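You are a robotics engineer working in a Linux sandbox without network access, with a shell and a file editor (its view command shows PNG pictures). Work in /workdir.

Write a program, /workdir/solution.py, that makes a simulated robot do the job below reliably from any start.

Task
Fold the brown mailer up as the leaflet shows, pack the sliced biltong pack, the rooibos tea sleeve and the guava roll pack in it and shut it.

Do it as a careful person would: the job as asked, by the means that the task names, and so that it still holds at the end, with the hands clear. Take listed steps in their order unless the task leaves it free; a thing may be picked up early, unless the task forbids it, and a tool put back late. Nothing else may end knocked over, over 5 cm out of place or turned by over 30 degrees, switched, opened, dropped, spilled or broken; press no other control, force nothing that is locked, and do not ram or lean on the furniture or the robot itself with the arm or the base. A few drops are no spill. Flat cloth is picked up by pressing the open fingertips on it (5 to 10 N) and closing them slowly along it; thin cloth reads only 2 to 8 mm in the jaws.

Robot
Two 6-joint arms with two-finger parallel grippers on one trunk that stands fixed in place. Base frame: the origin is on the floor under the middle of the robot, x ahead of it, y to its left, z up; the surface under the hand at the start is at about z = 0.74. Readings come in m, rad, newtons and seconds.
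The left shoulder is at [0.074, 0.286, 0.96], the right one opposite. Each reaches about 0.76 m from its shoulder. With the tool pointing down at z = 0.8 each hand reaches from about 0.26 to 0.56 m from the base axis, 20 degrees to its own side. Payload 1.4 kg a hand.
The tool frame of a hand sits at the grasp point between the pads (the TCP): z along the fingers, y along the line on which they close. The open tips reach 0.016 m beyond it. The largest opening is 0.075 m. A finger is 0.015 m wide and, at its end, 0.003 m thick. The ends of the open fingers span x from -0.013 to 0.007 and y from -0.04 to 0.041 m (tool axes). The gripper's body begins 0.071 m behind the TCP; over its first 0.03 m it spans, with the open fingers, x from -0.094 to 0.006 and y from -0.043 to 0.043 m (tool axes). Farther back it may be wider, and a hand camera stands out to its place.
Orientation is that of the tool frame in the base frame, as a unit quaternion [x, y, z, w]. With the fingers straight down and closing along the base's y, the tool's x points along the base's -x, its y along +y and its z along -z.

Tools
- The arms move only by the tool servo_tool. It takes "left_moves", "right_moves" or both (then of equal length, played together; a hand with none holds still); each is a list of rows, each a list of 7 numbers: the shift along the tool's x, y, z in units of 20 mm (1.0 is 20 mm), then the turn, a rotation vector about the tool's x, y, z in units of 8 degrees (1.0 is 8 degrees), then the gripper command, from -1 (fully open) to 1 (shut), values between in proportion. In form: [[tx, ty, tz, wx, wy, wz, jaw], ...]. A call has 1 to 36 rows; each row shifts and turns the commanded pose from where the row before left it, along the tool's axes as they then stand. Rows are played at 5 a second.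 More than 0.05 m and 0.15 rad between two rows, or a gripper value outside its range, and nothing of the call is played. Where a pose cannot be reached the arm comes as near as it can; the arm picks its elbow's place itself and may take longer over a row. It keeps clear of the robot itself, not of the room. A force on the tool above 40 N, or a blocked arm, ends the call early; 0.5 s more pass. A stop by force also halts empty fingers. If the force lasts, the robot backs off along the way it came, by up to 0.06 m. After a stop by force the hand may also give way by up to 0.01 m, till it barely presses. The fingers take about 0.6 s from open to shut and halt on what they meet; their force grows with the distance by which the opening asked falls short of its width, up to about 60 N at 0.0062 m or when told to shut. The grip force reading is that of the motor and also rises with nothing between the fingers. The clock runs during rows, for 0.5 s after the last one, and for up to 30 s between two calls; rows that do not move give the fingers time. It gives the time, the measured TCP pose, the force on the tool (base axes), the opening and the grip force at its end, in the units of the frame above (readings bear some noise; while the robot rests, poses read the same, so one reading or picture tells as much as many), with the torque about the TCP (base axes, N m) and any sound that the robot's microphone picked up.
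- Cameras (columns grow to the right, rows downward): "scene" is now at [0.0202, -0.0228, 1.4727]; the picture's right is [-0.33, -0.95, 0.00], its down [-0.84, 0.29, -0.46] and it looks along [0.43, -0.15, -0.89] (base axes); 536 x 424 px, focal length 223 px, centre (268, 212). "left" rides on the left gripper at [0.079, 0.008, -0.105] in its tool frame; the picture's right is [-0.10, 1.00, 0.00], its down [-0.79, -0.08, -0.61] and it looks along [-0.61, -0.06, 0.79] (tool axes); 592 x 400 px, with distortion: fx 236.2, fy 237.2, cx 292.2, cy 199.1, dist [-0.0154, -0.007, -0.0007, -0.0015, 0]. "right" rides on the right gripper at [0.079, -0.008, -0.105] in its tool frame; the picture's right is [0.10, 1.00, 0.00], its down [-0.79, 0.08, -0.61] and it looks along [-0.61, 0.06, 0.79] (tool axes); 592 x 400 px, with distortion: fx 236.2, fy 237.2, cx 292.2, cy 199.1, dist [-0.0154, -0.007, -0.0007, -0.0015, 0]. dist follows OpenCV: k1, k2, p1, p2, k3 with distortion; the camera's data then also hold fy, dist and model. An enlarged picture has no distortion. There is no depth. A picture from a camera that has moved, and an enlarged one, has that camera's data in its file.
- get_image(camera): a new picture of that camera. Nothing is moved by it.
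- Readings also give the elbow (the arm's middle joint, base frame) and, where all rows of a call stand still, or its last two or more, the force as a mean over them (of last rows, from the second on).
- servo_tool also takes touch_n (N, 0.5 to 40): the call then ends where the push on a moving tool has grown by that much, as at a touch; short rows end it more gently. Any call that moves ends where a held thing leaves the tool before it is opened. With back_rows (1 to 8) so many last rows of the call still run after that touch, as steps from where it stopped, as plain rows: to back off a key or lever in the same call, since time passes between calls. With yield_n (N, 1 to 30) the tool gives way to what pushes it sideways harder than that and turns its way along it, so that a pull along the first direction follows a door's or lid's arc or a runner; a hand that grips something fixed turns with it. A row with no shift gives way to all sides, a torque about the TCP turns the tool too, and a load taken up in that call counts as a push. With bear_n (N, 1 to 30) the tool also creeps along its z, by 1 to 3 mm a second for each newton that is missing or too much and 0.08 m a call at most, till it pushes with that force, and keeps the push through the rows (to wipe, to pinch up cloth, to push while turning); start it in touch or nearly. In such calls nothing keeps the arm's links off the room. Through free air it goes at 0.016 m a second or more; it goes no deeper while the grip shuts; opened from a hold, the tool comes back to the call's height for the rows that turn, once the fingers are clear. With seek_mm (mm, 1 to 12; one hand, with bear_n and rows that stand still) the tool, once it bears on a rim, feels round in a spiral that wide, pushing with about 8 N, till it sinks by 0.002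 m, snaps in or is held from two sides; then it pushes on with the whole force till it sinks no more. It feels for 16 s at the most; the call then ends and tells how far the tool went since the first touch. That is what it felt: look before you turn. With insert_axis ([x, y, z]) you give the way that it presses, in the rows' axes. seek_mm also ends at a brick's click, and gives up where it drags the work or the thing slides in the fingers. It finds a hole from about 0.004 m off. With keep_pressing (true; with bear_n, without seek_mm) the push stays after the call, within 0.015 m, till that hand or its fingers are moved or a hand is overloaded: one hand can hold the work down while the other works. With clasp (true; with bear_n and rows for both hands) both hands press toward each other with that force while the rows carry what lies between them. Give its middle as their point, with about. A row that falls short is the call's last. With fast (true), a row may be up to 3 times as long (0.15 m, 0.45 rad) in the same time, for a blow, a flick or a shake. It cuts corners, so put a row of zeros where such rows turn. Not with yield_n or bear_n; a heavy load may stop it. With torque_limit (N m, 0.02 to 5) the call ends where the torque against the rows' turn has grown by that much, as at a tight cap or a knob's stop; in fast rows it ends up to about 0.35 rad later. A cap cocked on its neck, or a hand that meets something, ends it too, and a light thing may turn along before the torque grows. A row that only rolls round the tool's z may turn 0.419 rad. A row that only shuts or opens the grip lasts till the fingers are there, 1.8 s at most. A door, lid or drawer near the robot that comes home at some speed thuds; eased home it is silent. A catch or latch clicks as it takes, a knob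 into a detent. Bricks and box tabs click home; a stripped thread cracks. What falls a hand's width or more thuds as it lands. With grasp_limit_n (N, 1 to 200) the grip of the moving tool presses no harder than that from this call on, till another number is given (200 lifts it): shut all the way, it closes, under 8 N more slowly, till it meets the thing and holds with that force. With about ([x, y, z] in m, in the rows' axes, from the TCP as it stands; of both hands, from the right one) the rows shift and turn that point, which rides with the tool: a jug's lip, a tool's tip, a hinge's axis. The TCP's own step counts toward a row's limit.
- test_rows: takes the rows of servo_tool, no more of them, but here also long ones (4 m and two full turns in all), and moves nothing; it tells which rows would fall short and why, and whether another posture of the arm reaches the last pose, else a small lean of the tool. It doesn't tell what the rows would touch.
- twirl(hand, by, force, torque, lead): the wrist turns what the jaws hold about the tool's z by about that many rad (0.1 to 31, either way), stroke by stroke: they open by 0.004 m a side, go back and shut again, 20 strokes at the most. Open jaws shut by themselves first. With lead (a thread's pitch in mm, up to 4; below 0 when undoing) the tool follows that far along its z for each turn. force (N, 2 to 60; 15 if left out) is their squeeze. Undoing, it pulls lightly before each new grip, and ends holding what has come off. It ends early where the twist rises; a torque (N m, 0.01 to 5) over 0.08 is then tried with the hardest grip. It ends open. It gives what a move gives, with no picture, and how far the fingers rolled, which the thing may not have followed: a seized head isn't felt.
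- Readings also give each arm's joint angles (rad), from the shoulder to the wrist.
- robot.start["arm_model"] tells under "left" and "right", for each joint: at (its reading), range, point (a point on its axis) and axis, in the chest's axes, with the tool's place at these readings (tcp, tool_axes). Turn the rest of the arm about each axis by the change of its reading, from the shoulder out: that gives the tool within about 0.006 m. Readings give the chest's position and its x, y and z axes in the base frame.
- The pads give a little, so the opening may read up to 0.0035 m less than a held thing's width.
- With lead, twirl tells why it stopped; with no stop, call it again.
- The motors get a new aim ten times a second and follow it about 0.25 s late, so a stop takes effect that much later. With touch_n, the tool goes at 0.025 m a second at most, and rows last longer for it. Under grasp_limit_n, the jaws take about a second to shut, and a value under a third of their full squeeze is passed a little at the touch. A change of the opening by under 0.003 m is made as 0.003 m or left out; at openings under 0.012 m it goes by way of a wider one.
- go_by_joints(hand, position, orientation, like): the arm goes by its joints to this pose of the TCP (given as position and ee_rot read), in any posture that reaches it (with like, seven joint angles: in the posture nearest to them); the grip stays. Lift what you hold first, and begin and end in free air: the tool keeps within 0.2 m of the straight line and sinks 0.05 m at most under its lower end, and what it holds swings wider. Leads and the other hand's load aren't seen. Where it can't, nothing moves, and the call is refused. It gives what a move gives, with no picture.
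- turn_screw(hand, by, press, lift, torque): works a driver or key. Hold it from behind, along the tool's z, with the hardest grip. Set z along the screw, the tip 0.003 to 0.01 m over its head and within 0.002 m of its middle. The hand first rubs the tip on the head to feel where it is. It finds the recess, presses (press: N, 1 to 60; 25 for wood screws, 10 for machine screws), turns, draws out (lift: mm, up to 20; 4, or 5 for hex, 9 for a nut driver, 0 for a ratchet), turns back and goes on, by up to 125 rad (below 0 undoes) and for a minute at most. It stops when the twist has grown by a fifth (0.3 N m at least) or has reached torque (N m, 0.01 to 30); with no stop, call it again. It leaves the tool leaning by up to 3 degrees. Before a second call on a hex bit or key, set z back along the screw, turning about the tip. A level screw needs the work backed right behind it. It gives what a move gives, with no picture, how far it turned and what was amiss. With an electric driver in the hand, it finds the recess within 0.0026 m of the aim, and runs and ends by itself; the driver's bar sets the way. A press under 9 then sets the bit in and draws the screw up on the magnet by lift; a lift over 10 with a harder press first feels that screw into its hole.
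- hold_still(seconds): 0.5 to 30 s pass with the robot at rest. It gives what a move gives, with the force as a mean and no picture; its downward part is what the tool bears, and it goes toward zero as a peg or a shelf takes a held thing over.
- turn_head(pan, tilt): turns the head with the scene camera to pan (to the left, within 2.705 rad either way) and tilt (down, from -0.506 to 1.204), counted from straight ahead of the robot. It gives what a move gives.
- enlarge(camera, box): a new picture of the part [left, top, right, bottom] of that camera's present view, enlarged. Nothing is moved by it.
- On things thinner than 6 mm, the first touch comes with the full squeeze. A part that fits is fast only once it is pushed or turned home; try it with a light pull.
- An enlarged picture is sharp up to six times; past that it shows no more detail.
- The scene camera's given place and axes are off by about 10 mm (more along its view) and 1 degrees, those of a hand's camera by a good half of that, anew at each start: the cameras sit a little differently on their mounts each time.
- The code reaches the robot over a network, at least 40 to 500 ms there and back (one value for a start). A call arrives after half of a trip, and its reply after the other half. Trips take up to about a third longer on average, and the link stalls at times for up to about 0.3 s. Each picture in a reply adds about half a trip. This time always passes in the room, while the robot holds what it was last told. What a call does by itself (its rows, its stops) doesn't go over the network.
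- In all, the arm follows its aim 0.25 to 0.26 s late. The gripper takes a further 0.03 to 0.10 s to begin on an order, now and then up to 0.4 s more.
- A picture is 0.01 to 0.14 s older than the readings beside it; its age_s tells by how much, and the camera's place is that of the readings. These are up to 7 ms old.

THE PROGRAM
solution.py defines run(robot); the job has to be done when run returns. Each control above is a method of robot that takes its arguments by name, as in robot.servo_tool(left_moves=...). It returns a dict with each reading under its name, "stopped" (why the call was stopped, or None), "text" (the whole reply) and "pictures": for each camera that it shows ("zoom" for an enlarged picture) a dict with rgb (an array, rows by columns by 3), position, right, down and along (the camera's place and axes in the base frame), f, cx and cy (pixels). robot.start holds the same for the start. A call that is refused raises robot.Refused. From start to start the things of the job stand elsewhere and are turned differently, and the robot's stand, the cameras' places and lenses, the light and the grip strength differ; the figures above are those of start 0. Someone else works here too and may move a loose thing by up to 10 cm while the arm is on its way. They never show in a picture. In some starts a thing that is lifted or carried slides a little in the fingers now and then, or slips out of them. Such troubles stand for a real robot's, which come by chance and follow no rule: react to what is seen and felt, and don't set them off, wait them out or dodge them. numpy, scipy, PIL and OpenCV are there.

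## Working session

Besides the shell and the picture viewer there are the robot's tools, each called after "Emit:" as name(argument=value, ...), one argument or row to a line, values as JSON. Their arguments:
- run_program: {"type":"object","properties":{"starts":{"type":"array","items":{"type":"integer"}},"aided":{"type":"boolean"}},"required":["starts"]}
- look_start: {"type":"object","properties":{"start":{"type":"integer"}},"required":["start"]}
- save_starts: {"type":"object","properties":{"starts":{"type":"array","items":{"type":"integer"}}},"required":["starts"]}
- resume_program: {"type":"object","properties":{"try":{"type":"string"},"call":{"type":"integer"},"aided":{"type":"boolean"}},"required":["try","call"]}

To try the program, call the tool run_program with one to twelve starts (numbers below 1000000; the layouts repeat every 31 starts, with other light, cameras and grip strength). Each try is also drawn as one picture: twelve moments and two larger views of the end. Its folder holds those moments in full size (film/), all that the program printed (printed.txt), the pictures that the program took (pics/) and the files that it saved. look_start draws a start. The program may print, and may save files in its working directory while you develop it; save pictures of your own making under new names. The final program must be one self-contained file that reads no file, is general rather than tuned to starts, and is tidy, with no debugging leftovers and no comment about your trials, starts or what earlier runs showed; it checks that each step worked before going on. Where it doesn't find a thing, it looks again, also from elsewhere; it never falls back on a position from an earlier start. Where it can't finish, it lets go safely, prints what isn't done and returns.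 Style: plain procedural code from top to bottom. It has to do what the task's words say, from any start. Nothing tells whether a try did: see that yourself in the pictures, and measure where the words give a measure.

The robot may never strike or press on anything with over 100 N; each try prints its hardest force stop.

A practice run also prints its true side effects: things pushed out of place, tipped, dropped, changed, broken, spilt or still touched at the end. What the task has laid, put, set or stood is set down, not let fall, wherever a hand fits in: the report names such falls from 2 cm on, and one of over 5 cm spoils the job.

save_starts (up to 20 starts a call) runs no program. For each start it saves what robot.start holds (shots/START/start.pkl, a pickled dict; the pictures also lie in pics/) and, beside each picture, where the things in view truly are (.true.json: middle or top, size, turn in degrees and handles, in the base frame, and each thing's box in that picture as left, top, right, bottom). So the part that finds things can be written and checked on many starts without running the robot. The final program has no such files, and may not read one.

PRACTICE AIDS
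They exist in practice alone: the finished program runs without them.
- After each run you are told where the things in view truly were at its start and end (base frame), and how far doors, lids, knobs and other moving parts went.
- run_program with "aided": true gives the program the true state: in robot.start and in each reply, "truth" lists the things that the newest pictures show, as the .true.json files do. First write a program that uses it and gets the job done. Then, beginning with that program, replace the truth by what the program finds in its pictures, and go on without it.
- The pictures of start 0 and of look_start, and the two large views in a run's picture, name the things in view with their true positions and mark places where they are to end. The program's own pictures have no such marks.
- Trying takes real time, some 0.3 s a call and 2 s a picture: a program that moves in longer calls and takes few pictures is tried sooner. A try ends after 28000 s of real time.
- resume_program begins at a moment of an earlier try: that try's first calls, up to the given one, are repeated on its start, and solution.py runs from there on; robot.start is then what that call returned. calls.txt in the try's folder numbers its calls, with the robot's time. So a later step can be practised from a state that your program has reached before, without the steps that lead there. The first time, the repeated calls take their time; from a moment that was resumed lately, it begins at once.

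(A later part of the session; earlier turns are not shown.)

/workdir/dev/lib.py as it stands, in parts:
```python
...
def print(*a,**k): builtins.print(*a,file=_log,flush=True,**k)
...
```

```bash
cd /workdir; ls; ls dev; cat dev/lib.py; cat dev/build.sh dev/log.sh
```

```text
dev
pics
runs
shots
solution.py
start0
build.sh
cal.pkl
cal1.py
cal2.py
cal3.py
col.py
dry.py
e1.py
e2.py
e3.py
e4.py
e5.py
e6.py
env.py
kin0.py
lib.py
log.sh
mont.py
rect.py
vis.py
import numpy as np, cv2
from PIL import Image
from scipy.spatial.transform import Rotation as Rot
np.set_printoptions(precision=3,suppress=True,linewidth=200)
HANDS=('left','right')
FLIP=np.diag([-1.,1,-1])
QLO=np.array([-2.58,-1.53,0.035,-1.535,-1.535,-2.059]); QHI=np.array([2.58,2.059,3.054,1.535,1.535,2.059])
def rx(d): return Rot.from_euler('x',d,degrees=True).as_matrix()
def ry(d): return Rot.from_euler('y',d,degrees=True).as_matrix()
def rz(d): return Rot.from_euler('z',d,degrees=True).as_matrix()
def V(*a): return np.array(a,float)
def unit(v): return np.asarray(v,float)/np.linalg.norm(v)
def frame(z,x):
    z=unit(z); x=np.asarray(x,float); x=unit(x-z*(x@z)); return np.c_[x,np.cross(z,x),z]
def ik(hand,p,R):
    """joint angles and the margin (rad) to the nearest limit; margin<0: out of reach"""
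    base=V(0.06,0.3 if hand=='left' else -0.3,0.96)
    w=p-R@V(0.044,0,0.1663)-base
    a=np.arctan2(w[1],w[0]); M=rz(-np.degrees(a))@R@FLIP
    c=np.arcsin(np.clip(-M[1,2],-1,1)); b=np.arctan2(M[0,2],M[2,2]); d=np.arctan2(M[1,0],M[1,1])
    p4=b+np.pi/2
    r=np.hypot(w[0],w[1])-0.02-0.074*np.cos(p4); z=w[2]+0.074*np.sin(p4)
    L=np.hypot(r,z); l1,l2=0.264,np.hypot(0.245,0.06)
    if L>l1+l2-0.002: return None,-(L-l1-l2+0.002)*5
    if L<0.03: return None,-1
    q2=np.arctan2(r,z)-np.arccos((L*L+l1*l1-l2*l2)/(2*L*l1))
    p3=np.arctan2(-(z-l1*np.cos(q2)),r-l1*np.sin(q2))+np.arctan2(0.06,0.245)
    q=V(a,q2,p3-q2+np.pi/2,p4-p3,c,d)
    return q,min((q-QLO).min(),(QHI-q).min(),(l1+l2-L)*10)
class Bot:
    def __init__(s,robot,cmd=None):
        s.robot=robot; s.r=robot.start; s.n=0
        s.cmd={h:list(s.read(h))+[s.r[h+'_width']] for h in HANDS}
        if cmd:
            for h in cmd: s.cmd[h]=[V(*cmd[h][0]),Rot.from_rotvec(cmd[h][1]).as_matrix(),cmd[h][2]]
    def dump(s): print('CMD',{h:[np.round(c[0],5).tolist(),np.round(Rot.from_matrix(c[1]).as_rotvec(),5).tolist(),float(c[2])] for h,c in s.cmd.items()})
    def read(s,h): return V(*s.r[h+'_position']),Rot.from_quat(s.r[h+'_ee_rot']).as_matrix()
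    def call(s,name,**k):
        r=getattr(s.robot,name)(**k); s.n+=1
        if 'left_position' in r: s.r=r
        return r
    def move(s,left=None,right=None,step=0.02,turn=7,**k):
        """each hand: list of (p,R,width); lists of equal length"""
        way={h:(w if isinstance(w,list) else [w]) for h,w in (('left',left),('right',right)) if w is not None}
        n=max(len(w) for w in way.values())
        cur={h:list(s.cmd[h]) for h in way}; seq={h:[] for h in way}
        for i in range(n):
            tg={h:[c if t is None else t for t,c in zip(way[h][min(i,len(way[h])-1)],cur[h])] for h in way}
            rv={h:Rot.from_matrix(cur[h][1].T@tg[h][1]).as_rotvec() for h in way}
            m=max(1,*[int(np.ceil(max(np.linalg.norm(tg[h][0]-cur[h][0])/step,np.degrees(np.linalg.norm(rv[h]))/turn)-1e-6)) for h in way])
            for h in way:
                for j in range(1,m+1):
                    f=j/m; seq[h].append([cur[h][0]+(tg[h][0]-cur[h][0])*f,cur[h][1]@Rot.from_rotvec(rv[h]*f).as_matrix(),cur[h][2]+(tg[h][2]-cur[h][2])*f])
            cur=tg
        for h in way:
            mg=min(ik(h,p,R)[1] for p,R,w in seq[h])
            if mg<0: print('IK!',h,round(mg,3))
        N=len(next(iter(seq.values())))
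        for a in range(0,N,36):
            rows={}
            for h in way:
                p0,R0,_=s.cmd[h]; rows[h+'_moves']=[]
                for p,R,w in seq[h][a:a+36]:
                    rows[h+'_moves'].append([*(R0.T@(p-p0)/0.02).tolist(),*(Rot.from_matrix(R0.T@R).as_rotvec(degrees=True)/8).tolist(),float(np.clip(1-2*w/0.075,-1,1))]); p0,R0=p,R
                s.cmd[h]=[p0,R0,w]
            r=s.call('servo_tool',**rows,**k)
            extra=[l for l in r['text'].split('\n') if not l.startswith(('left_','right_','clock','chest','head')) and 'joints allow' not in l]
            if r['stopped'] or extra:
                print('  !',s.n,r['stopped'],extra)
                if r['stopped'] or any('reach' in e for e in extra):
                    for h in way: s.cmd[h][:2]=s.read(h)
                    s.bad=getattr(s,'bad',0)+1
                    if s.bad>=3: raise RuntimeError('too many stops')
                    return False
        return True
    def show(s,tag='',hands=HANDS):
        o=f'[{s.n}] {tag}'
        for h in hands:
            p,R=s.read(h); c=s.cmd[h]
            o+=f" {h[0]}: p{np.round(p*1000,1)} e{np.round((p-c[0])*1000,1)} r{np.round(Rot.from_matrix(R@c[1].T).as_rotvec(degrees=True),1)} F{V(*s.r[h+'_contact_force'])} w{s.r[h+'_width']*1000:.1f}"
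        print(o)
    def zoom(s,p,half=60,cam='scene'):
        c=s.robot.start['pictures'].get(cam) if not hasattr(s,'scene') else s.scene
        d=V(*p)-c['position']; u=c['cx']+c['f']*(d@c['right'])/(d@c['along']); v=c['cy']+c['f']*(d@c['down'])/(d@c['along'])
        hh=half*424/536; u=np.clip(u,half,536-half); v=np.clip(v,hh,424-hh)
        return s.call('enlarge',camera=cam,box=[int(u-half),int(v-hh),int(u+half),int(v+hh)])
DOWN=FLIP.copy()
SHORT={'front wall':'F','back wall':'B','left front ear':'LFe','right front ear':'RFe','left back ear':'LBe','right back ear':'RBe','left outer wall':'Lo','left wall top':'Lt','left inner wall':'Li','right outer wall':'Ro','right wall top':'Rt','right inner wall':'Ri','lid':'lid','left lid wing':'Lw','right lid wing':'Rw','tuck flap':'T'}
def truth(b,r=None,tag=''):
    T={t['name']:t for t in (r or b.r).get('truth',[])}
    m=T.get('brown mailer'); o=f"   T {tag} "
    if m: o+=f"{m['centre']} {m['yaw']} t{m['tilt']} "
    for n,s in SHORT.items():
        t=T.get('brown mailer '+n)
        if t and abs(t['now'])>0.5: o+=f"{s}={t['now']:.0f} "
    print(o); return T
import builtins
_log=open('log.txt','w')
def print(*a,**k): builtins.print(*a,file=_log,flush=True,**k)
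def sn(d): return np.sin(np.radians(d))
def cs(d): return np.cos(np.radians(d))
import pickle
_pics=[]
def snap(b,cam):
    r=b.call('get_image',camera=cam); pickle.dump({k:v for k,v in r.items()},open(f'snap{b.n:03d}.pkl','wb')); return r
#!/bin/sh
cd /workdir; cat dev/lib.py "$@" > solution.py
#!/bin/sh
d=$(ls -d /workdir/runs/${1}* | tail -1); cat $(find $d -name log.txt | head -1)
```

```bash
cd /workdir; cat dev/vis.py; cat dev/env.py
```

```text
from scipy.spatial import cKDTree
TABLE=0.740
THICK=0.0028
def _mirror(half): return half+[(-x,y) for x,y in half[::-1]]
def _panels():
    P={'base':(None,None,None,_mirror([(103.2,-61.5),(103.2,61.5)])),
       'front':('base',(0,-61.5),(-1,0),_mirror([(0,-122.5),(5,-123.5),(9.5,-128),(11,-133),(100.4,-133),(100.4,-61.5)])),
       'back':('base',(0,61.5),(1,0),_mirror([(100.4,61.5),(100.4,134.4)])),
       'lid':('back',(0,134.4),(1,0),_mirror([(92,134.4),(92,253.7)])),
       'flap':('lid',(0,253.7),(1,0),_mirror([(87,253.7),(87,300),(85.5,308),(81,314.5),(74.5,319),(67,320.4)]))}
    ear=[(100,65),(154,65),(157,68),(157,116.5),(132.5,129.5),(100,132)]
    for side,s in (('L',-1),('R',1)):
        for name,parent,x,pts in (
            ('outer','base',103.2,[(103.2,-62.7),(176.3,-62.7),(176.3,62.7),(103.2,62.7)]),
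            ('top',side+'outer',176.3,[(176.3,-58.5),(183.2,-58.5),(183.2,58.5),(176.3,58.5)]),
            ('inner',side+'top',183.2,[(183.2,-58.5),(253.6,-55.5),(253.6,55.5),(183.2,58.5)]),
            ('fear','front',100,[(x,-y) for x,y in ear]),('bear','back',100,ear),
            ('wing','lid',92,[(92,137.5),(103,139.5),(117,145.5),(131,155.5),(144,169.5),(155.6,187.5),(155.6,224),(92,246)])):
            P[side+name]=(parent,(s*x,0),(0,-s),[(s*x,y) for x,y in pts])
    return P
PANELS=_panels()
SLOTS=[[(s*94.3,t*19.5),(s*99,t*19.5),(s*99,t*45),(s*94.3,t*45)] for s in (-1,1) for t in (-1,1)]
def panel_poses(box):
    """name -> (R,t), from the flat blank's coordinates (m) to the base frame"""
    T={}
    for name,(parent,at,axis,_) in PANELS.items():
        if parent is None: T[name]=(rz(box['yaw']),V(box['x'],box['y'],TABLE+THICK/2)); continue
        R,t=T[parent]; a=box.get(name,0.)
        if a:
            Q=cv2.Rodrigues(V(*axis,0)*np.radians(a))[0]; h=V(*at,0)/1000
            R,t=R@Q,t+R@(h-Q@h)
        T[name]=(R,t)
    return T
def _rim(pts,step=2.5):
    pts=np.array(pts,float); P=[];D=[]
    for a,b in zip(pts,np.roll(pts,-1,0)):
        L=np.linalg.norm(b-a)
        if L<0.5: continue
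        n=max(1,round(L/step)); P.append(a+(b-a)*((np.arange(n)+0.5)/n)[:,None]); D.append(np.tile((b-a)/L,(n,1)))
    P,D=np.vstack(P),np.vstack(D); z=np.zeros((len(P),1))
    return np.hstack([P/1000,z]),np.hstack([D,z])
RIMS={n:_rim(p[3]) for n,p in PANELS.items()}
RIMS['base']=tuple(np.vstack(a) for a in zip(RIMS['base'],*[_rim(s) for s in SLOTS]))
def camera(pic):
    rgb=np.ascontiguousarray(pic['rgb']); K=np.array([[pic['f'],0,pic['cx']-0.5],[0,pic.get('fy',pic['f']),pic['cy']-0.5],[0,0,1]])
    if 'dist' in pic: rgb=cv2.undistort(rgb,K,np.array(pic['dist'],float))
    U,_,W=np.linalg.svd(np.c_[pic['right'],pic['down'],pic['along']])
    return {'rgb':rgb,'K':K,'R':U@W,'p':V(*pic['position'])}
def project(cam,P):
    q=(P-cam['p'])@cam['R']@cam['K'].T
    return q[...,:2]/np.maximum(q[...,2:],1e-3),q[...,2]
def colours(cam):
    if 'warm' not in cam:
        im=cv2.GaussianBlur(cam['rgb'].astype(np.float32),(0,0),0.8); L=np.log(im+6)
        cam['warm']=L[...,0]-L[...,2]; cam['green']=2*L[...,1]-L[...,0]-L[...,2]; cam['light']=im.mean(2); cam['rb']=im[...,0]-im[...,2]
    return cam['warm'],cam['green'],cam['light']
def sample(im,uv): return cv2.remap(im,uv[:,:1].astype(np.float32),uv[:,1:].astype(np.float32),cv2.INTER_LINEAR,borderMode=cv2.BORDER_REPLICATE)[:,0]
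def card_edges(cam):
    if 'edges' in cam: return cam['edges']
    warm,green,light=colours(cam); rb=cam['rb']
    gx,gy=cv2.Sobel(rb,cv2.CV_32F,1,0)/8,cv2.Sobel(rb,cv2.CV_32F,0,1)/8; g=np.hypot(gx,gy)
    v,u=np.nonzero(g[3:-3,3:-3]>3); v+=3; u+=3
    k=np.nonzero(warm[v,u]>-0.25)[0][:32000]; u,v=u[k],v[k]
    uv=np.c_[u,v].astype(float); n=-np.c_[gx[v,u],gy[v,u]]/g[v,u][:,None]
    a,b,c=sample(g,uv-n),g[v,u],sample(g,uv+n)
    ok=(b>=a)&(b>c); uv+=n*np.clip((a-c)/(2*np.minimum(a-2*b+c,-1e-3)),-0.5,0.5)[:,None]
    for d in (2.5,4.5): ok&=(sample(warm,uv-d*n)>0.12)&(sample(green,uv-d*n)>-0.04)&(sample(light,uv-d*n)>30)
    ok&=np.min([sample(warm,uv+d*n) for d in (2,3.5,5,7)],0)<-0.12
    cam['edges']=uv[ok],n[ok]
    return cam['edges']
def _draw(mask,cam,P,value):
    z=(P-cam['p'])@cam['R'][:,2]-0.01; Q=[]
    for i in range(len(P)):
        j=(i+1)%len(P)
        if z[i]>0: Q.append(P[i])
        if z[i]*z[j]<0: Q.append(P[i]+(P[j]-P[i])*z[i]/(z[i]-z[j]))
    if len(Q)>2: cv2.fillPoly(mask,[np.round(project(cam,np.array(Q))[0]*16).astype(np.int32)],value,shift=4)
def outline(cam,box,skip=()):
    """points of the box's outline in this view: panel, flat coordinates, pixel, outward normal"""
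    T=panel_poses(box); mask=np.zeros(cam['rgb'].shape[:2],np.uint8); names=[];flat=[];uv=[];nn=[];dep=[]
    for name,(R,t) in T.items():
        face=V(0,0,THICK/2*np.sign((cam['p']-t)@R[:,2]))
        _draw(mask,cam,(np.c_[np.array(PANELS[name][3])/1000,np.zeros(len(PANELS[name][3]))]+face)@R.T+t,1)
        if name=='base':
            for s in SLOTS: _draw(mask,cam,(np.c_[np.array(s)/1000,np.zeros(4)]+face)@R.T+t,0)
        if name in skip: continue
        P,D=RIMS[name]; a,z=project(cam,(P+face)@R.T+t); d=project(cam,(P+face+D*1e-3)@R.T+t)[0]-a
        names+=[name]*len(P); flat.append(P+face); uv.append(a); dep.append(z); nn.append(np.c_[d[:,1],-d[:,0]]/(np.linalg.norm(d,axis=1)[:,None]+1e-9))
    names,flat,uv,nn,dep=np.array(names),np.vstack(flat),np.vstack(uv),np.vstack(nn),np.concatenate(dep)
    H,W=mask.shape; ok=(dep>0.02)&(uv>-40).all(1)&(uv[:,0]<W+40)&(uv[:,1]<H+40)
    m=mask.astype(np.float32); a,b=sample(m,uv+1.8*nn),sample(m,uv-1.8*nn)
    nn[a>b]*=-1; ok&=abs(a-b)>0.5
    return names[ok],flat[ok],uv[ok],nn[ok],mask
def place(names,flat,box):
    T=panel_poses(box); P=np.empty_like(flat)
    for n in set(names): k=names==n; P[k]=flat[k]@T[n][0].T+T[n][1]
    return P
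def shifted(cam,d,pivot):
    Q=cv2.Rodrigues(np.radians(d[3:]))[0]
    return dict(cam,R=Q@cam['R'],p=pivot+Q@(cam['p']-pivot)+d[:3])
def fit(cam,box,free,cam_sigma=None,pivot=None,scales=(20,12,8,5,3,2,1.5,1,1),skip=()):
    """free: {box parameter: sigma}; cam_sigma: (m, degrees)"""
    E,N=card_edges(cam); keys=list(free); nb=len(keys); pivot=cam['p'] if pivot is None else pivot
    sig=V(*[free[k] for k in keys],*([cam_sigma[0]]*3+[cam_sigma[1]]*3 if cam_sigma else [])); x=np.zeros(len(sig))
    def state(x):
        d=x*sig
        return (shifted(cam,d[nb:],pivot) if cam_sigma else cam),dict(box,**{k:box.get(k,0.)+v for k,v in zip(keys,d)})
    H=np.eye(len(x)); good=0
    for scale in scales:
        c,b=state(x); names,flat,uv,nn,_=outline(c,b,skip)
        if len(uv)<10 or len(E)<10: break
        w=2*scale+4; dist,j=cKDTree(np.c_[uv,nn*w]).query(np.c_[E,N*w]); k=dist<3*scale+4; j=j[k]
        if k.sum()<10: break
        res=((uv[j]-E[k])*nn[j]).sum(1); J=np.empty((len(j),len(x))); P=place(names[j],flat[j],b)
        for i in range(len(x)):
            c2,b2=state(x+np.eye(len(x))[i]*0.01)
            J[:,i]=((project(c2,place(names[j],flat[j],b2) if i<nb else P)[0]-uv[j])*nn[j]).sum(1)/0.01
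        wt=1/(1+(res/scale)**2)**2/(9*scale**2)
        H=J.T@(J*wt[:,None])+np.eye(len(x)); x=x-np.linalg.solve(H,J.T@(wt*res)+x); good=int((abs(res)<1.5).sum())
    c,b=state(x)
    return {'cam':c,'box':b,'good':good,'edges':len(E),'cov':np.linalg.inv(H)*np.outer(sig,sig),'d':x*sig}
def overlay(cam,box,scale=1):
    im=cv2.resize(cam['rgb'],None,fx=scale,fy=scale,interpolation=cv2.INTER_CUBIC)
    for u,v in card_edges(cam)[0]: cv2.circle(im,(int((u+.5)*scale),int((v+.5)*scale)),0,(0,255,0),-1)
    for u,v in outline(cam,box)[2]: cv2.circle(im,(int((u+.5)*scale),int((v+.5)*scale)),0 if scale<1.5 else 1,(255,0,0),-1)
    return im
def swing_search(cam,box,pivot,span=10,step=2):
    """the turn of the hand about the pivot that lays the box's outline best on the picture's edges"""
    E,N=card_edges(cam); names,flat,uv,nn,mask=outline(cam,box); H,W=mask.shape
    if len(E)<20 or len(uv)<20: return cam
    near=np.empty((8,H,W),np.float32)
    for b in range(8):
        m=np.ones((H,W),np.uint8); e=np.round(E[N@V(cs(45*b),sn(45*b))>0.8]).astype(int); m[e[:,1],e[:,0]]=0
        near[b]=np.exp(-cv2.distanceTransform(m,cv2.DIST_L2,3)**2/(2*8**2))
    P=place(names,flat,box)[::2]; bins=np.round(np.arctan2(nn[::2,1],nn[::2,0])/(np.pi/4)).astype(int)%8
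    best=(-1,cam); g=np.arange(-span,span+0.1,step)
    for a in g:
        for b in g:
            for c in g[abs(g)<=0.6*span+0.01]:
                if a*a+b*b+c*c>span*span*1.3: continue
                k=shifted(cam,np.r_[0,0,0,a,b,c],pivot); q=np.round(project(k,P)[0]).astype(int)
                ok=(q>=0).all(1)&(q[:,0]<W)&(q[:,1]<H); s=near[bins[ok],q[ok,1],q[ok,0]].sum()
                if s>best[0]: best=(s,k)
    return best[1]
import os,sys
_d=os.getcwd(); os.chdir('/tmp')
exec(open('/workdir/dev/lib.py').read()); exec(open('/workdir/dev/vis.py').read())
os.chdir(_d); print=builtins.print
def true_box(T):
    T={t['name']:t for t in T}; m=T['brown mailer']; box={'x':m['centre'][0],'y':m['centre'][1],'yaw':m['yaw']}
    flat={'front wall':(0,-97.8),'back wall':(0,98),'lid':(0,194.2),'tuck flap':(0,287)}
    for n,s in (('left',-1),('right',1)): flat.update({n+' outer wall':(s*140,0),n+' wall top':(s*179.9,0),n+' inner wall':(s*219.1,0),n+' front ear':(s*127.6,-96.6),n+' back ear':(s*127.6,96.6),n+' lid wing':(s*119.3,194.4)})
    A=[(0,0)];B=[m['centre'][:2]]
    for n,p in flat.items():
        t=T.get('brown mailer '+n)
        if t and abs(t['centre'][2]-0.7415)<0.002: A.append(p);B.append(t['centre'][:2])
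    A=np.array(A)/1000;B=np.array(B)
    if len(A)>4:
        a=(A-A.mean(0))@[1,1j]; b=(B-B.mean(0))@[1,1j]; e=(b*a.conj()).sum(); e/=abs(e); c=B.mean(0)@[1,1j]-e*(A.mean(0)@[1,1j])
        box={'x':c.real,'y':c.imag,'yaw':np.degrees(np.angle(e))}
    N={'front wall':'front','back wall':'back','lid':'lid','tuck flap':'flap'}
    for n,s in (('left','L'),('right','R')): N.update({n+' outer wall':s+'outer',n+' wall top':s+'top',n+' inner wall':s+'inner',n+' front ear':s+'fear',n+' back ear':s+'bear',n+' lid wing':s+'wing'})
    for n,k in N.items():
        if 'brown mailer '+n in T: box[k]=T['brown mailer '+n]['now']
    return box
```

```bash
cd /workdir; cat dev/cal2.py; echo ------; cat dev/cal3.py; echo -----; cat dev/e6.py; echo -----; cat dev/e5.py; echo ----; cat dev/dry.py
```

```text
exec(open('/workdir/dev/env.py').read())
from scipy.optimize import least_squares
def fk(hand,q):
    A=rz(np.degrees(q[0])); p3=q[1]+q[2]-np.pi/2; p4=p3+q[3]
    r=0.02+0.264*np.sin(q[1])+0.245*np.cos(p3)+0.06*np.sin(p3)+0.074*np.cos(p4); z=0.264*np.cos(q[1])-0.245*np.sin(p3)+0.06*np.cos(p3)-0.074*np.sin(p4)
    R=A@ry(np.degrees(p4)-90)@rx(np.degrees(q[4]))@rz(np.degrees(q[5]))@FLIP
    return V(0.06,0.3 if hand=='left' else -0.3,0.96)+A@V(r,0,z)+R@V(0.044,0,0.1663),R
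def grav(hand,q):
    # lever arms of a mass at the hand, per joint
    def h(q):
        p,R=fk(hand,q); return (p+R@V(-0.044,0,-0.12))[2]
    return np.array([-(h(q+np.eye(6)[i]*1e-4)-h(q))/1e-4 for i in range(6)])
D=pickle.load(open('dev/cal.pkl','rb'))
for d in D: d['g']=grav(d['h'],d['q'])
for mode in ('off','off+mount','off+mount+sag'):
  print(mode)
  for s in (29,21,1):
    for h in HANDS:
        S=[d for d in D if d['s']==s and d['h']==h and d['good']>0.45*d['edges'] and d['tag']=='free']
        def res(x,S=S):
            o=[]
            for d in S:
                p,R=fk(h,d['q']+np.radians(x[:6]+x[12:18]*d['g']*3))
                p=p+R@x[6:9]/1000; R=R@Rot.from_rotvec(x[9:12],degrees=True).as_matrix()
                Rt=Rot.from_rotvec(d['d'][3:],degrees=True).as_matrix()@d['R']
                o.append(np.r_[(d['p']+d['d'][:3]-p)*1000,Rot.from_matrix(Rt@R.T).as_rotvec(degrees=True)*3])
            return np.array(o)
        pr=np.r_[[1/10]*6,[1/10 if 'mount' in mode else 1e3]*3,[1/3 if 'mount' in mode else 1e3]*3,[1/3 if 'sag' in mode else 1e3]*6]
        x=least_squares(lambda x:np.r_[res(x).ravel(),x*pr],np.zeros(18)).x
        print(s,h[0],len(S),'rms',np.round(np.sqrt((res(x)**2).mean(0))/[1,1,1,3,3,3],1),np.round(x[:6],1),np.round(x[6:12],1),np.round(x[12:],1) if 'sag' in mode else '')
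------
exec(open('/workdir/dev/cal2.py').read().split("for mode in")[0])
Q0=V(0,0.6,1.8,0.5,0,0)
for mode in ('gain','back','gain+back','shift','gain+shift'):
  print(mode)
  for s in (29,21,1):
    for h in HANDS:
        S=[d for d in D if d['s']==s and d['h']==h][:13]
        for i,d in enumerate(S): d['dir']=np.sign(d['q']-d['qc'])
        def res(x,S=S):
            o=[]
            for d in S:
                p,R=fk(h,d['q']+np.radians(x[:6]+x[12:18]*(d['q']-Q0)+x[18:24]*d['dir']))
                p=p+R@x[6:9]/1000+x[24:27]/1000; R=R@Rot.from_rotvec(x[9:12],degrees=True).as_matrix()
                Rt=Rot.from_rotvec(d['d'][3:],degrees=True).as_matrix()@d['R']
                o.append(np.r_[(d['p']+d['d'][:3]-p)*1000,Rot.from_matrix(Rt@R.T).as_rotvec(degrees=True)*3])
            return np.array(o)
        pr=np.r_[[1/10]*6,[1/10]*3,[1]*3,[1/3 if 'gain' in mode else 1e3]*6,[1/1 if 'back' in mode else 1e3]*6,[1/20 if 'shift' in mode else 1e3]*3]
        x=least_squares(lambda x:np.r_[res(x).ravel(),x*pr],np.zeros(27)).x
        print(s,h[0],'rms',np.round(np.sqrt((res(x)**2).mean(0))/[1,1,1,3,3,3],1),np.round(x[:6],1),np.round(x[6:9]),np.round(x[12:18],1) if 'gain' in mode else '',np.round(x[18:24],1) if 'back' in mode else '',np.round(x[24:]) if 'shift' in mode else '')
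-----
def run(robot):
    b=Bot(robot)
    m=[t for t in b.r['truth'] if t['name']=='brown mailer'][0]; cx,cy,_=m['centre']
    b.move(left=(V(0.33,0.33,0.9),DOWN,0.0),right=(V(0.33,-0.33,0.9),DOWN,0.0),step=0.04)
    b.call('turn_head',pan=0,tilt=1.1); b.scene=b.call('get_image',camera='scene')['pictures']['scene']
    r=b.zoom(V(cx+0.06,cy,0.74),100); pickle.dump(r,open('zoom.pkl','wb'))
    log=[]
    def rec(h,tag):
        r=b.call('get_image',camera=h); log.append((h,tag,[np.array(c) for c in b.cmd[h]],r))
    for h,s in (('left',1),('right',-1)):
        def pose(x,y,z,lean_x,lean_y,camdir,w=0.0): return (V(x,s*y,z),frame(V(lean_x,-s*lean_y,-1),V(cs(camdir),s*sn(camdir),0)),w)
        for a in ((0.33,0.12,0.86,0,0,180),(0.42,0.05,0.86,0,0,180),(0.33,0.12,0.86,0,0,180),(0.36,0.15,0.82,0,0.5,180),(0.40,0.15,0.82,0,0.6,90),(0.40,0.05,0.82,0.3,0.3,90),(0.48,0.10,0.84,0.5,0.2,120),
                  (0.45,0.15,0.84,-0.2,0.2,55),(0.32,0.18,0.80,0.2,0.3,135),(0.33,0.08,0.84,0,0.9,180),(0.42,0.10,0.80,0.7,0.3,170),(0.36,0.15,0.82,0,0.5,180)):
            b.move(**{h:pose(*a)},step=0.04,turn=8); rec(h,'free')
        b.move(**{h:pose(cx,0.08+s*cy,0.79,0,0.0,120)},step=0.04,turn=8); rec(h,'free')
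        for dx,dy,z in ((0,0,0.745),(0,0,0.72),(-0.025,0,0.72),(0,0,0.72),(0,0.025,0.72),(0,-0.025,0.72),(0,0,0.72),(0,0,0.79)):
            b.move(**{h:pose(cx+dx,0.08+s*cy+dy,z,0,0.0,120)},step=0.015); rec(h,'press'); b.show('',[h]); truth(b)
        b.move(**{h:[pose(0.33,0.33,0.9,0,0,180)]},step=0.04,turn=8)
    pickle.dump(log,open('cal.pkl','wb'))
-----
def part(b,n): return [t for t in b.r['truth'] if t['name']==('brown mailer '+n).strip()][0]
def run(robot):
    b=Bot(robot)
    b.move(left=(V(0.33,0.2,0.88),DOWN,0.0),right=(V(0.33,-0.3,0.88),DOWN,0.0),step=0.04)
    b.call('turn_head',pan=0,tilt=1.1); b.scene=b.call('get_image',camera='scene')['pictures']['scene']
    c=V(0,0,0.016)
    if part(b,'')['centre'][0]<0.36:
        RL=frame(V(0,-0.7,-1),V(-1,0,0))
        b.move(left=[(V(0.43,0.03,0.80),RL,0.0),(V(0.43,0.03,0.73),RL,0.0)],step=0.03); b.show('hold')
        R=rx(20)@DOWN; hy=-0.107; L=0.057; name='right back ear'
        def at(y,z): return (V(0.43,y,z)-R@c,R,0.0)
        def arc(ph,r): return at(hy-r*cs(ph),0.743+r*sn(ph))
        b.move(right=[at(hy-L-0.012,0.78),at(hy-L-0.012,0.734)],step=0.025); b.show('down',['right'])
        b.move(right=at(hy-L+0.018,0.737),step=0.005); b.show('in',['right']); truth(b)
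        b.move(right=[at(hy-L+0.02,0.752),arc(35,0.045),arc(55,0.043)],step=0.005); b.show('up',['right']); truth(b)
        b.zoom(V(0.43,-0.1,0.76),60); rr=0.042; away=at(hy-0.07,0.765); back=at(hy-0.05,0.76)
    else:
        RL=frame(V(-0.2,-0.7,-1),V(-1,0,0))
        b.move(left=[(V(0.44,0.0,0.80),RL,0.0),(V(0.44,0.0,0.73),RL,0.0)],step=0.03); b.show('hold')
        R=ry(-20)@rx(15)@frame(V(0,0,-1),V(0,-1,0)); y=-0.055; hx=0.3445-0.012; name='front wall'
        def at(x,z): return (V(x+0.013,y,z-0.007)-R@c,R,0.0)
        def arc(ph,r): return at(hx-r*cs(ph),0.743+r*sn(ph))
        b.move(right=[at(0.262,0.80),at(0.262,0.735)],step=0.025,turn=8); b.show('down',['right'])
        snap(b,'right')
        b.move(left=[(V(0.41,0.0,0.728),RL,0.0)],step=0.006); b.show('drag'); truth(b)
        snap(b,'right')
        b.move(right=[at(0.272,0.74),at(0.275,0.755),arc(27,0.06),arc(47,0.06)],step=0.005); b.show('up',['right']); truth(b)
        snap(b,'right'); rr=0.052; away=at(0.265,0.775); back=at(0.285,0.765)
    if part(b,name)['now']<20: return
    for ph in (70,90,110,130,150):
        b.move(right=[arc(a,rr) for a in range(70,ph+1,20)],step=0.02); b.show(f'{ph}',['right']); truth(b)
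        b.move(right=[arc(a,rr) for a in range(ph,60,-20)]+[away],step=0.02); truth(b,tag='rel')
        b.call('hold_still',seconds=2); truth(b,tag='rel+2')
        b.move(right=[back],step=0.02)
    b.call('hold_still',seconds=10); truth(b,tag='rel+10')
    snap(b,'right')
    b.dump()
----
"""dry run of solution.py on an ideal robot: reach and clearance only"""
import sys,os,pickle,copy,importlib.util,numpy as np
sys.path.insert(0,'/workdir/dev'); os.chdir('/tmp')
from lib import ik,V,Rot,HANDS,rz
import builtins
def spheres(hand,p,R,w):
    S=[]
    for sg in (-1,1):
        for z,xs,t in ((0.013,(0,),0.003),(-0.005,(0,-0.015),0.005),(-0.025,(0,-0.018,-0.035),0.008),(-0.05,(-0.005,-0.03,-0.055),0.012),(-0.07,(-0.008,-0.035,-0.06,-0.085),0.014)):
            for x in xs: S.append((p+R@V(x,sg*(w/2+t),z),t+0.002))
    for x in (-0.015,-0.045,-0.075):
        for y in (-0.025,0.025): S.append((p+R@V(x,y,-0.087),0.02))
    for z in (-0.11,-0.14,-0.166): S.append((p+R@V(-0.044,0,z),0.034))
    S.append((p+R@V(-0.095,0,-0.115),0.02))
    S.append((p+R@V(0.079,0.008 if hand=='left' else -0.008,-0.112),0.018)); S.append((p+R@V(0.03,0,-0.12),0.008)); S.append((p+R@V(0.05,0,-0.118),0.008))
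    q,_=ik(hand,p,R)
    if q is not None:
        A=rz(np.degrees(q[0])); B=V(0.06,0.3 if hand=='left' else -0.3,0.96)
        E=B+A@V(0.02+0.264*np.sin(q[1]),0,0.264*np.cos(q[1])); p3=q[1]+q[2]-np.pi/2; p4=p3+q[3]
        W=p-R@V(0.044,0,0.1663); F=W-A@V(np.cos(p4),0,-np.sin(p4))*0.074
        S.append((W+A@V(np.sin(p4),0,np.cos(p4))*0.06,0.036)); S.append((F,0.045)); S.append(((F+W)/2,0.04))
        for f in (0.2,0.4,0.6,0.8,1): S.append((F+(E-F)*f,0.042))
    return np.array([s[0] for s in S]),np.array([s[1] for s in S])
def gap(a,b): return (np.linalg.norm(a[0][:,None]-b[0][None],axis=2)-a[1][:,None]-b[1][None]).min()
class Mock:
    class Refused(Exception): pass
    def __init__(s,n):
        s.start=pickle.load(open(f'/workdir/shots/{n}/start.pkl','rb')); s.n=0
        import json; s.start['truth']=json.load(open(f'/workdir/shots/{n}/pics/000_scene.true.json'))['things']
        s.st={h:[V(*s.start[h+'_position']),Rot.from_quat(s.start[h+'_ee_rot']).as_matrix(),0.075] for h in HANDS}
    def rep(s):
        s.n+=1; r=dict(s.start); r['text']=''; r['pictures']=dict(s.start['pictures'],zoom=s.start['pictures']['scene'])
        for h in HANDS: r[h+'_position']=s.st[h][0].tolist(); r[h+'_ee_rot']=Rot.from_matrix(s.st[h][1]).as_quat().tolist(); r[h+'_width']=s.st[h][2]
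        return r
    def servo_tool(s,left_moves=None,right_moves=None,**k):
        mv={'left':left_moves,'right':right_moves}; mg={h:9 for h in HANDS}; g=9; qq={}
        for i in range(len(left_moves or right_moves)):
            for h in HANDS:
                if mv[h]:
                    r=mv[h][i]; p,R,w=s.st[h]
                    s.st[h]=[p+R@V(*r[:3])*0.02,R@Rot.from_rotvec(V(*r[3:6])*8,degrees=True).as_matrix(),(1-r[6])*0.0375]
                    q,m=ik(h,*s.st[h][:2])
                    if m<mg[h]: mg[h]=m; qq[h]=q
            for h in HANDS:
                P,r=spheres(h,*s.st[h]); g=min(g,(np.hypot(np.maximum(P[:,0]-0.165,0),np.maximum(abs(P[:,2]-0.895)-0.015,0))-r).min())
            g=min(g,gap(*[spheres(h,*s.st[h]) for h in HANDS]))
        if min(mg.values())<0.05 or g<0.012: builtins.print(f'call {s.n+1}: margin',{h:round(m,2) for h,m in mg.items() if m<9},'gap',round(g,3),qq[min(qq,key=mg.get)])
        return s.rep()
    def __getattr__(s,n): return lambda **k:s.rep()
if __name__=='__main__':
    sp=importlib.util.spec_from_file_location('sol','/workdir/solution.py'); m=importlib.util.module_from_spec(sp); sp.loader.exec_module(m)
    r=Mock(int(sys.argv[1]) if len(sys.argv)>1 else 20); m.run(r); builtins.print('dry: calls',r.n)
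```

```bash
cd /workdir; ls pics runs shots/29 shots/29/pics; python -c "import mujoco; print(mujoco.__version__)"; cat shots/29/pics/000_scene.true.json | head -c 5000
```

```text
pics:
leaf.png
m.png
m0.png
m1.png
rect.png

runs:
002_start1
003_start0
005_start20
006_start20
007_start20
008_start20
009_start20
010_start29
011_start29
012_start29
013_start20
013_start29
014_start1
014_start21
014_start29

shots/29:
pics
start.pkl

shots/29/pics:
000_left.json
000_left.png
000_left.true.json
000_right.json
000_right.png
000_right.true.json
000_scene.json
000_scene.png
000_scene.true.json
3.10.0
{"time_s": 0.0, "things": [{"name": "brown mailer", "centre": [0.405, -0.014, 0.741], "size": [0.206, 0.123, 0.003], "yaw": -89.0, "tilt": 0, "foot_top_z": [0.74, 0.743], "box": [221, 216, 289, 260]}, {"name": "sliced biltong pack", "centre": [0.619, 0.365, 0.748], "size": [0.14, 0.056, 0.017], "yaw": -82.0, "tilt": 0, "foot_top_z": [0.74, 0.757], "box": [118, 186, 161, 210]}, {"name": "brown mailer inside", "top": [0.409, -0.014, 0.743], "size": [0.162, 0.096], "yaw": -89.0}, {"name": "rooibos tea sleeve", "centre": [0.627, -0.298, 0.749], "size": [0.125, 0.054, 0.018], "yaw": 152.0, "tilt": 0, "foot_top_z": [0.74, 0.758]}, {"name": "guava roll pack", "centre": [0.371, -0.407, 0.748], "size": [0.115, 0.044, 0.017], "yaw": -63.0, "tilt": 0, "foot_top_z": [0.74, 0.757], "box": [357, 213, 393, 243]}, {"name": "brown mailer left front ear", "centre": [0.306, 0.111, 0.741], "handles": [[0.309, 0.133, 0.741]], "moves": "turns", "axis": [1.0, 0.02, 0.0], "pivot": [0.304, 0.083, 0.741], "now": -0.0, "shut_open": [90.0, 0.0], "box": [206, 261, 226, 284]}, {"name": "brown mailer left outer wall", "centre": [0.402, 0.126, 0.741], "moves": "turns", "axis": [1.0, 0.02, 0.0], "pivot": [0.403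, 0.089, 0.741], "now": 0.0, "shut_open": [90.0, 0.0], "box": [198, 226, 223, 265]}, {"name": "brown mailer left wall top", "centre": [0.401, 0.165, 0.741], "moves": "turns", "axis": [1.0, 0.02, 0.0], "pivot": [0.401, 0.162, 0.741], "now": 0.0, "shut_open": [90.0, 0.0], "box": [196, 230, 199, 264]}, {"name": "brown mailer right front ear", "centre": [0.312, -0.144, 0.741], "handles": [[0.316, -0.166, 0.741]], "moves": "turns", "axis": [-1.0, -0.02, 0.0], "pivot": [0.309, -0.117, 0.741], "now": -0.0, "shut_open": [90.0, 0.0], "box": [288, 247, 310, 271]}, {"name": "brown mailer front wall", "centre": [0.308, -0.017, 0.741], "moves": "turns", "axis": [-0.02, 1.0, 0.0], "pivot": [0.344, -0.016, 0.741], "now": 0.0, "shut_open": [90.0, 0.0], "box": [224, 249, 293, 283]}, {"name": "brown mailer left inner wall", "centre": [0.4, 0.205, 0.741], "handles": [[0.399, 0.233, 0.741]], "moves": "turns", "axis": [1.0, 0.02, 0.0], "pivot": [0.401, 0.169, 0.741], "now": 0.0, "shut_open": [90.0, 0.0], "box": [172, 230, 197, 267]}, {"name": "brown mailer right outer wall", "centre": [0.409, -0.154, 0.741], "moves": "turns", "axis": [-1.0, -0.02, 0.0], "pivot": [0.408, -0.118, 0.741], "now": -0.0, "shut_open": [90.0, 0.0], "box": [281, 212, 312, 249]}, {"name": "brown mailer right wall top", "centre": [0.41, -0.194, 0.741], "moves": "turns", "axis": [-1.0, -0.02, 0.0], "pivot": [0.41, -0.191, 0.741], "now": 0.0, "shut_open": [90.0, 0.0], "box": [303, 215, 314, 244]}, {"name": "brown mailer left back ear", "centre": [0.499, 0.116, 0.741], "handles": [[0.495, 0.137, 0.741]], "moves": "turns", "axis": [1.0, 0.02, 0.0], "pivot": [0.502, 0.088, 0.741], "now": 0.0, "shut_open": [90.0, 0.0], "box": [203, 209, 215, 227]}, {"name": "brown mailer right inner wall", "centre": [0.411, -0.233, 0.741], "handles":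 [[0.412, -0.262, 0.741]], "moves": "turns", "axis": [-1.0, -0.02, 0.0], "pivot": [0.41, -0.197, 0.741], "now": 0.0, "shut_open": [90.0, 0.0], "box": [305, 215, 335, 244]}, {"name": "brown mailer back wall", "centre": [0.504, -0.012, 0.741], "moves": "turns", "axis": [0.02, -1.0, 0.0], "pivot": [0.467, -0.013, 0.741], "now": -0.0, "shut_open": [90.0, 0.0], "box": [224, 198, 280, 225]}]}
```

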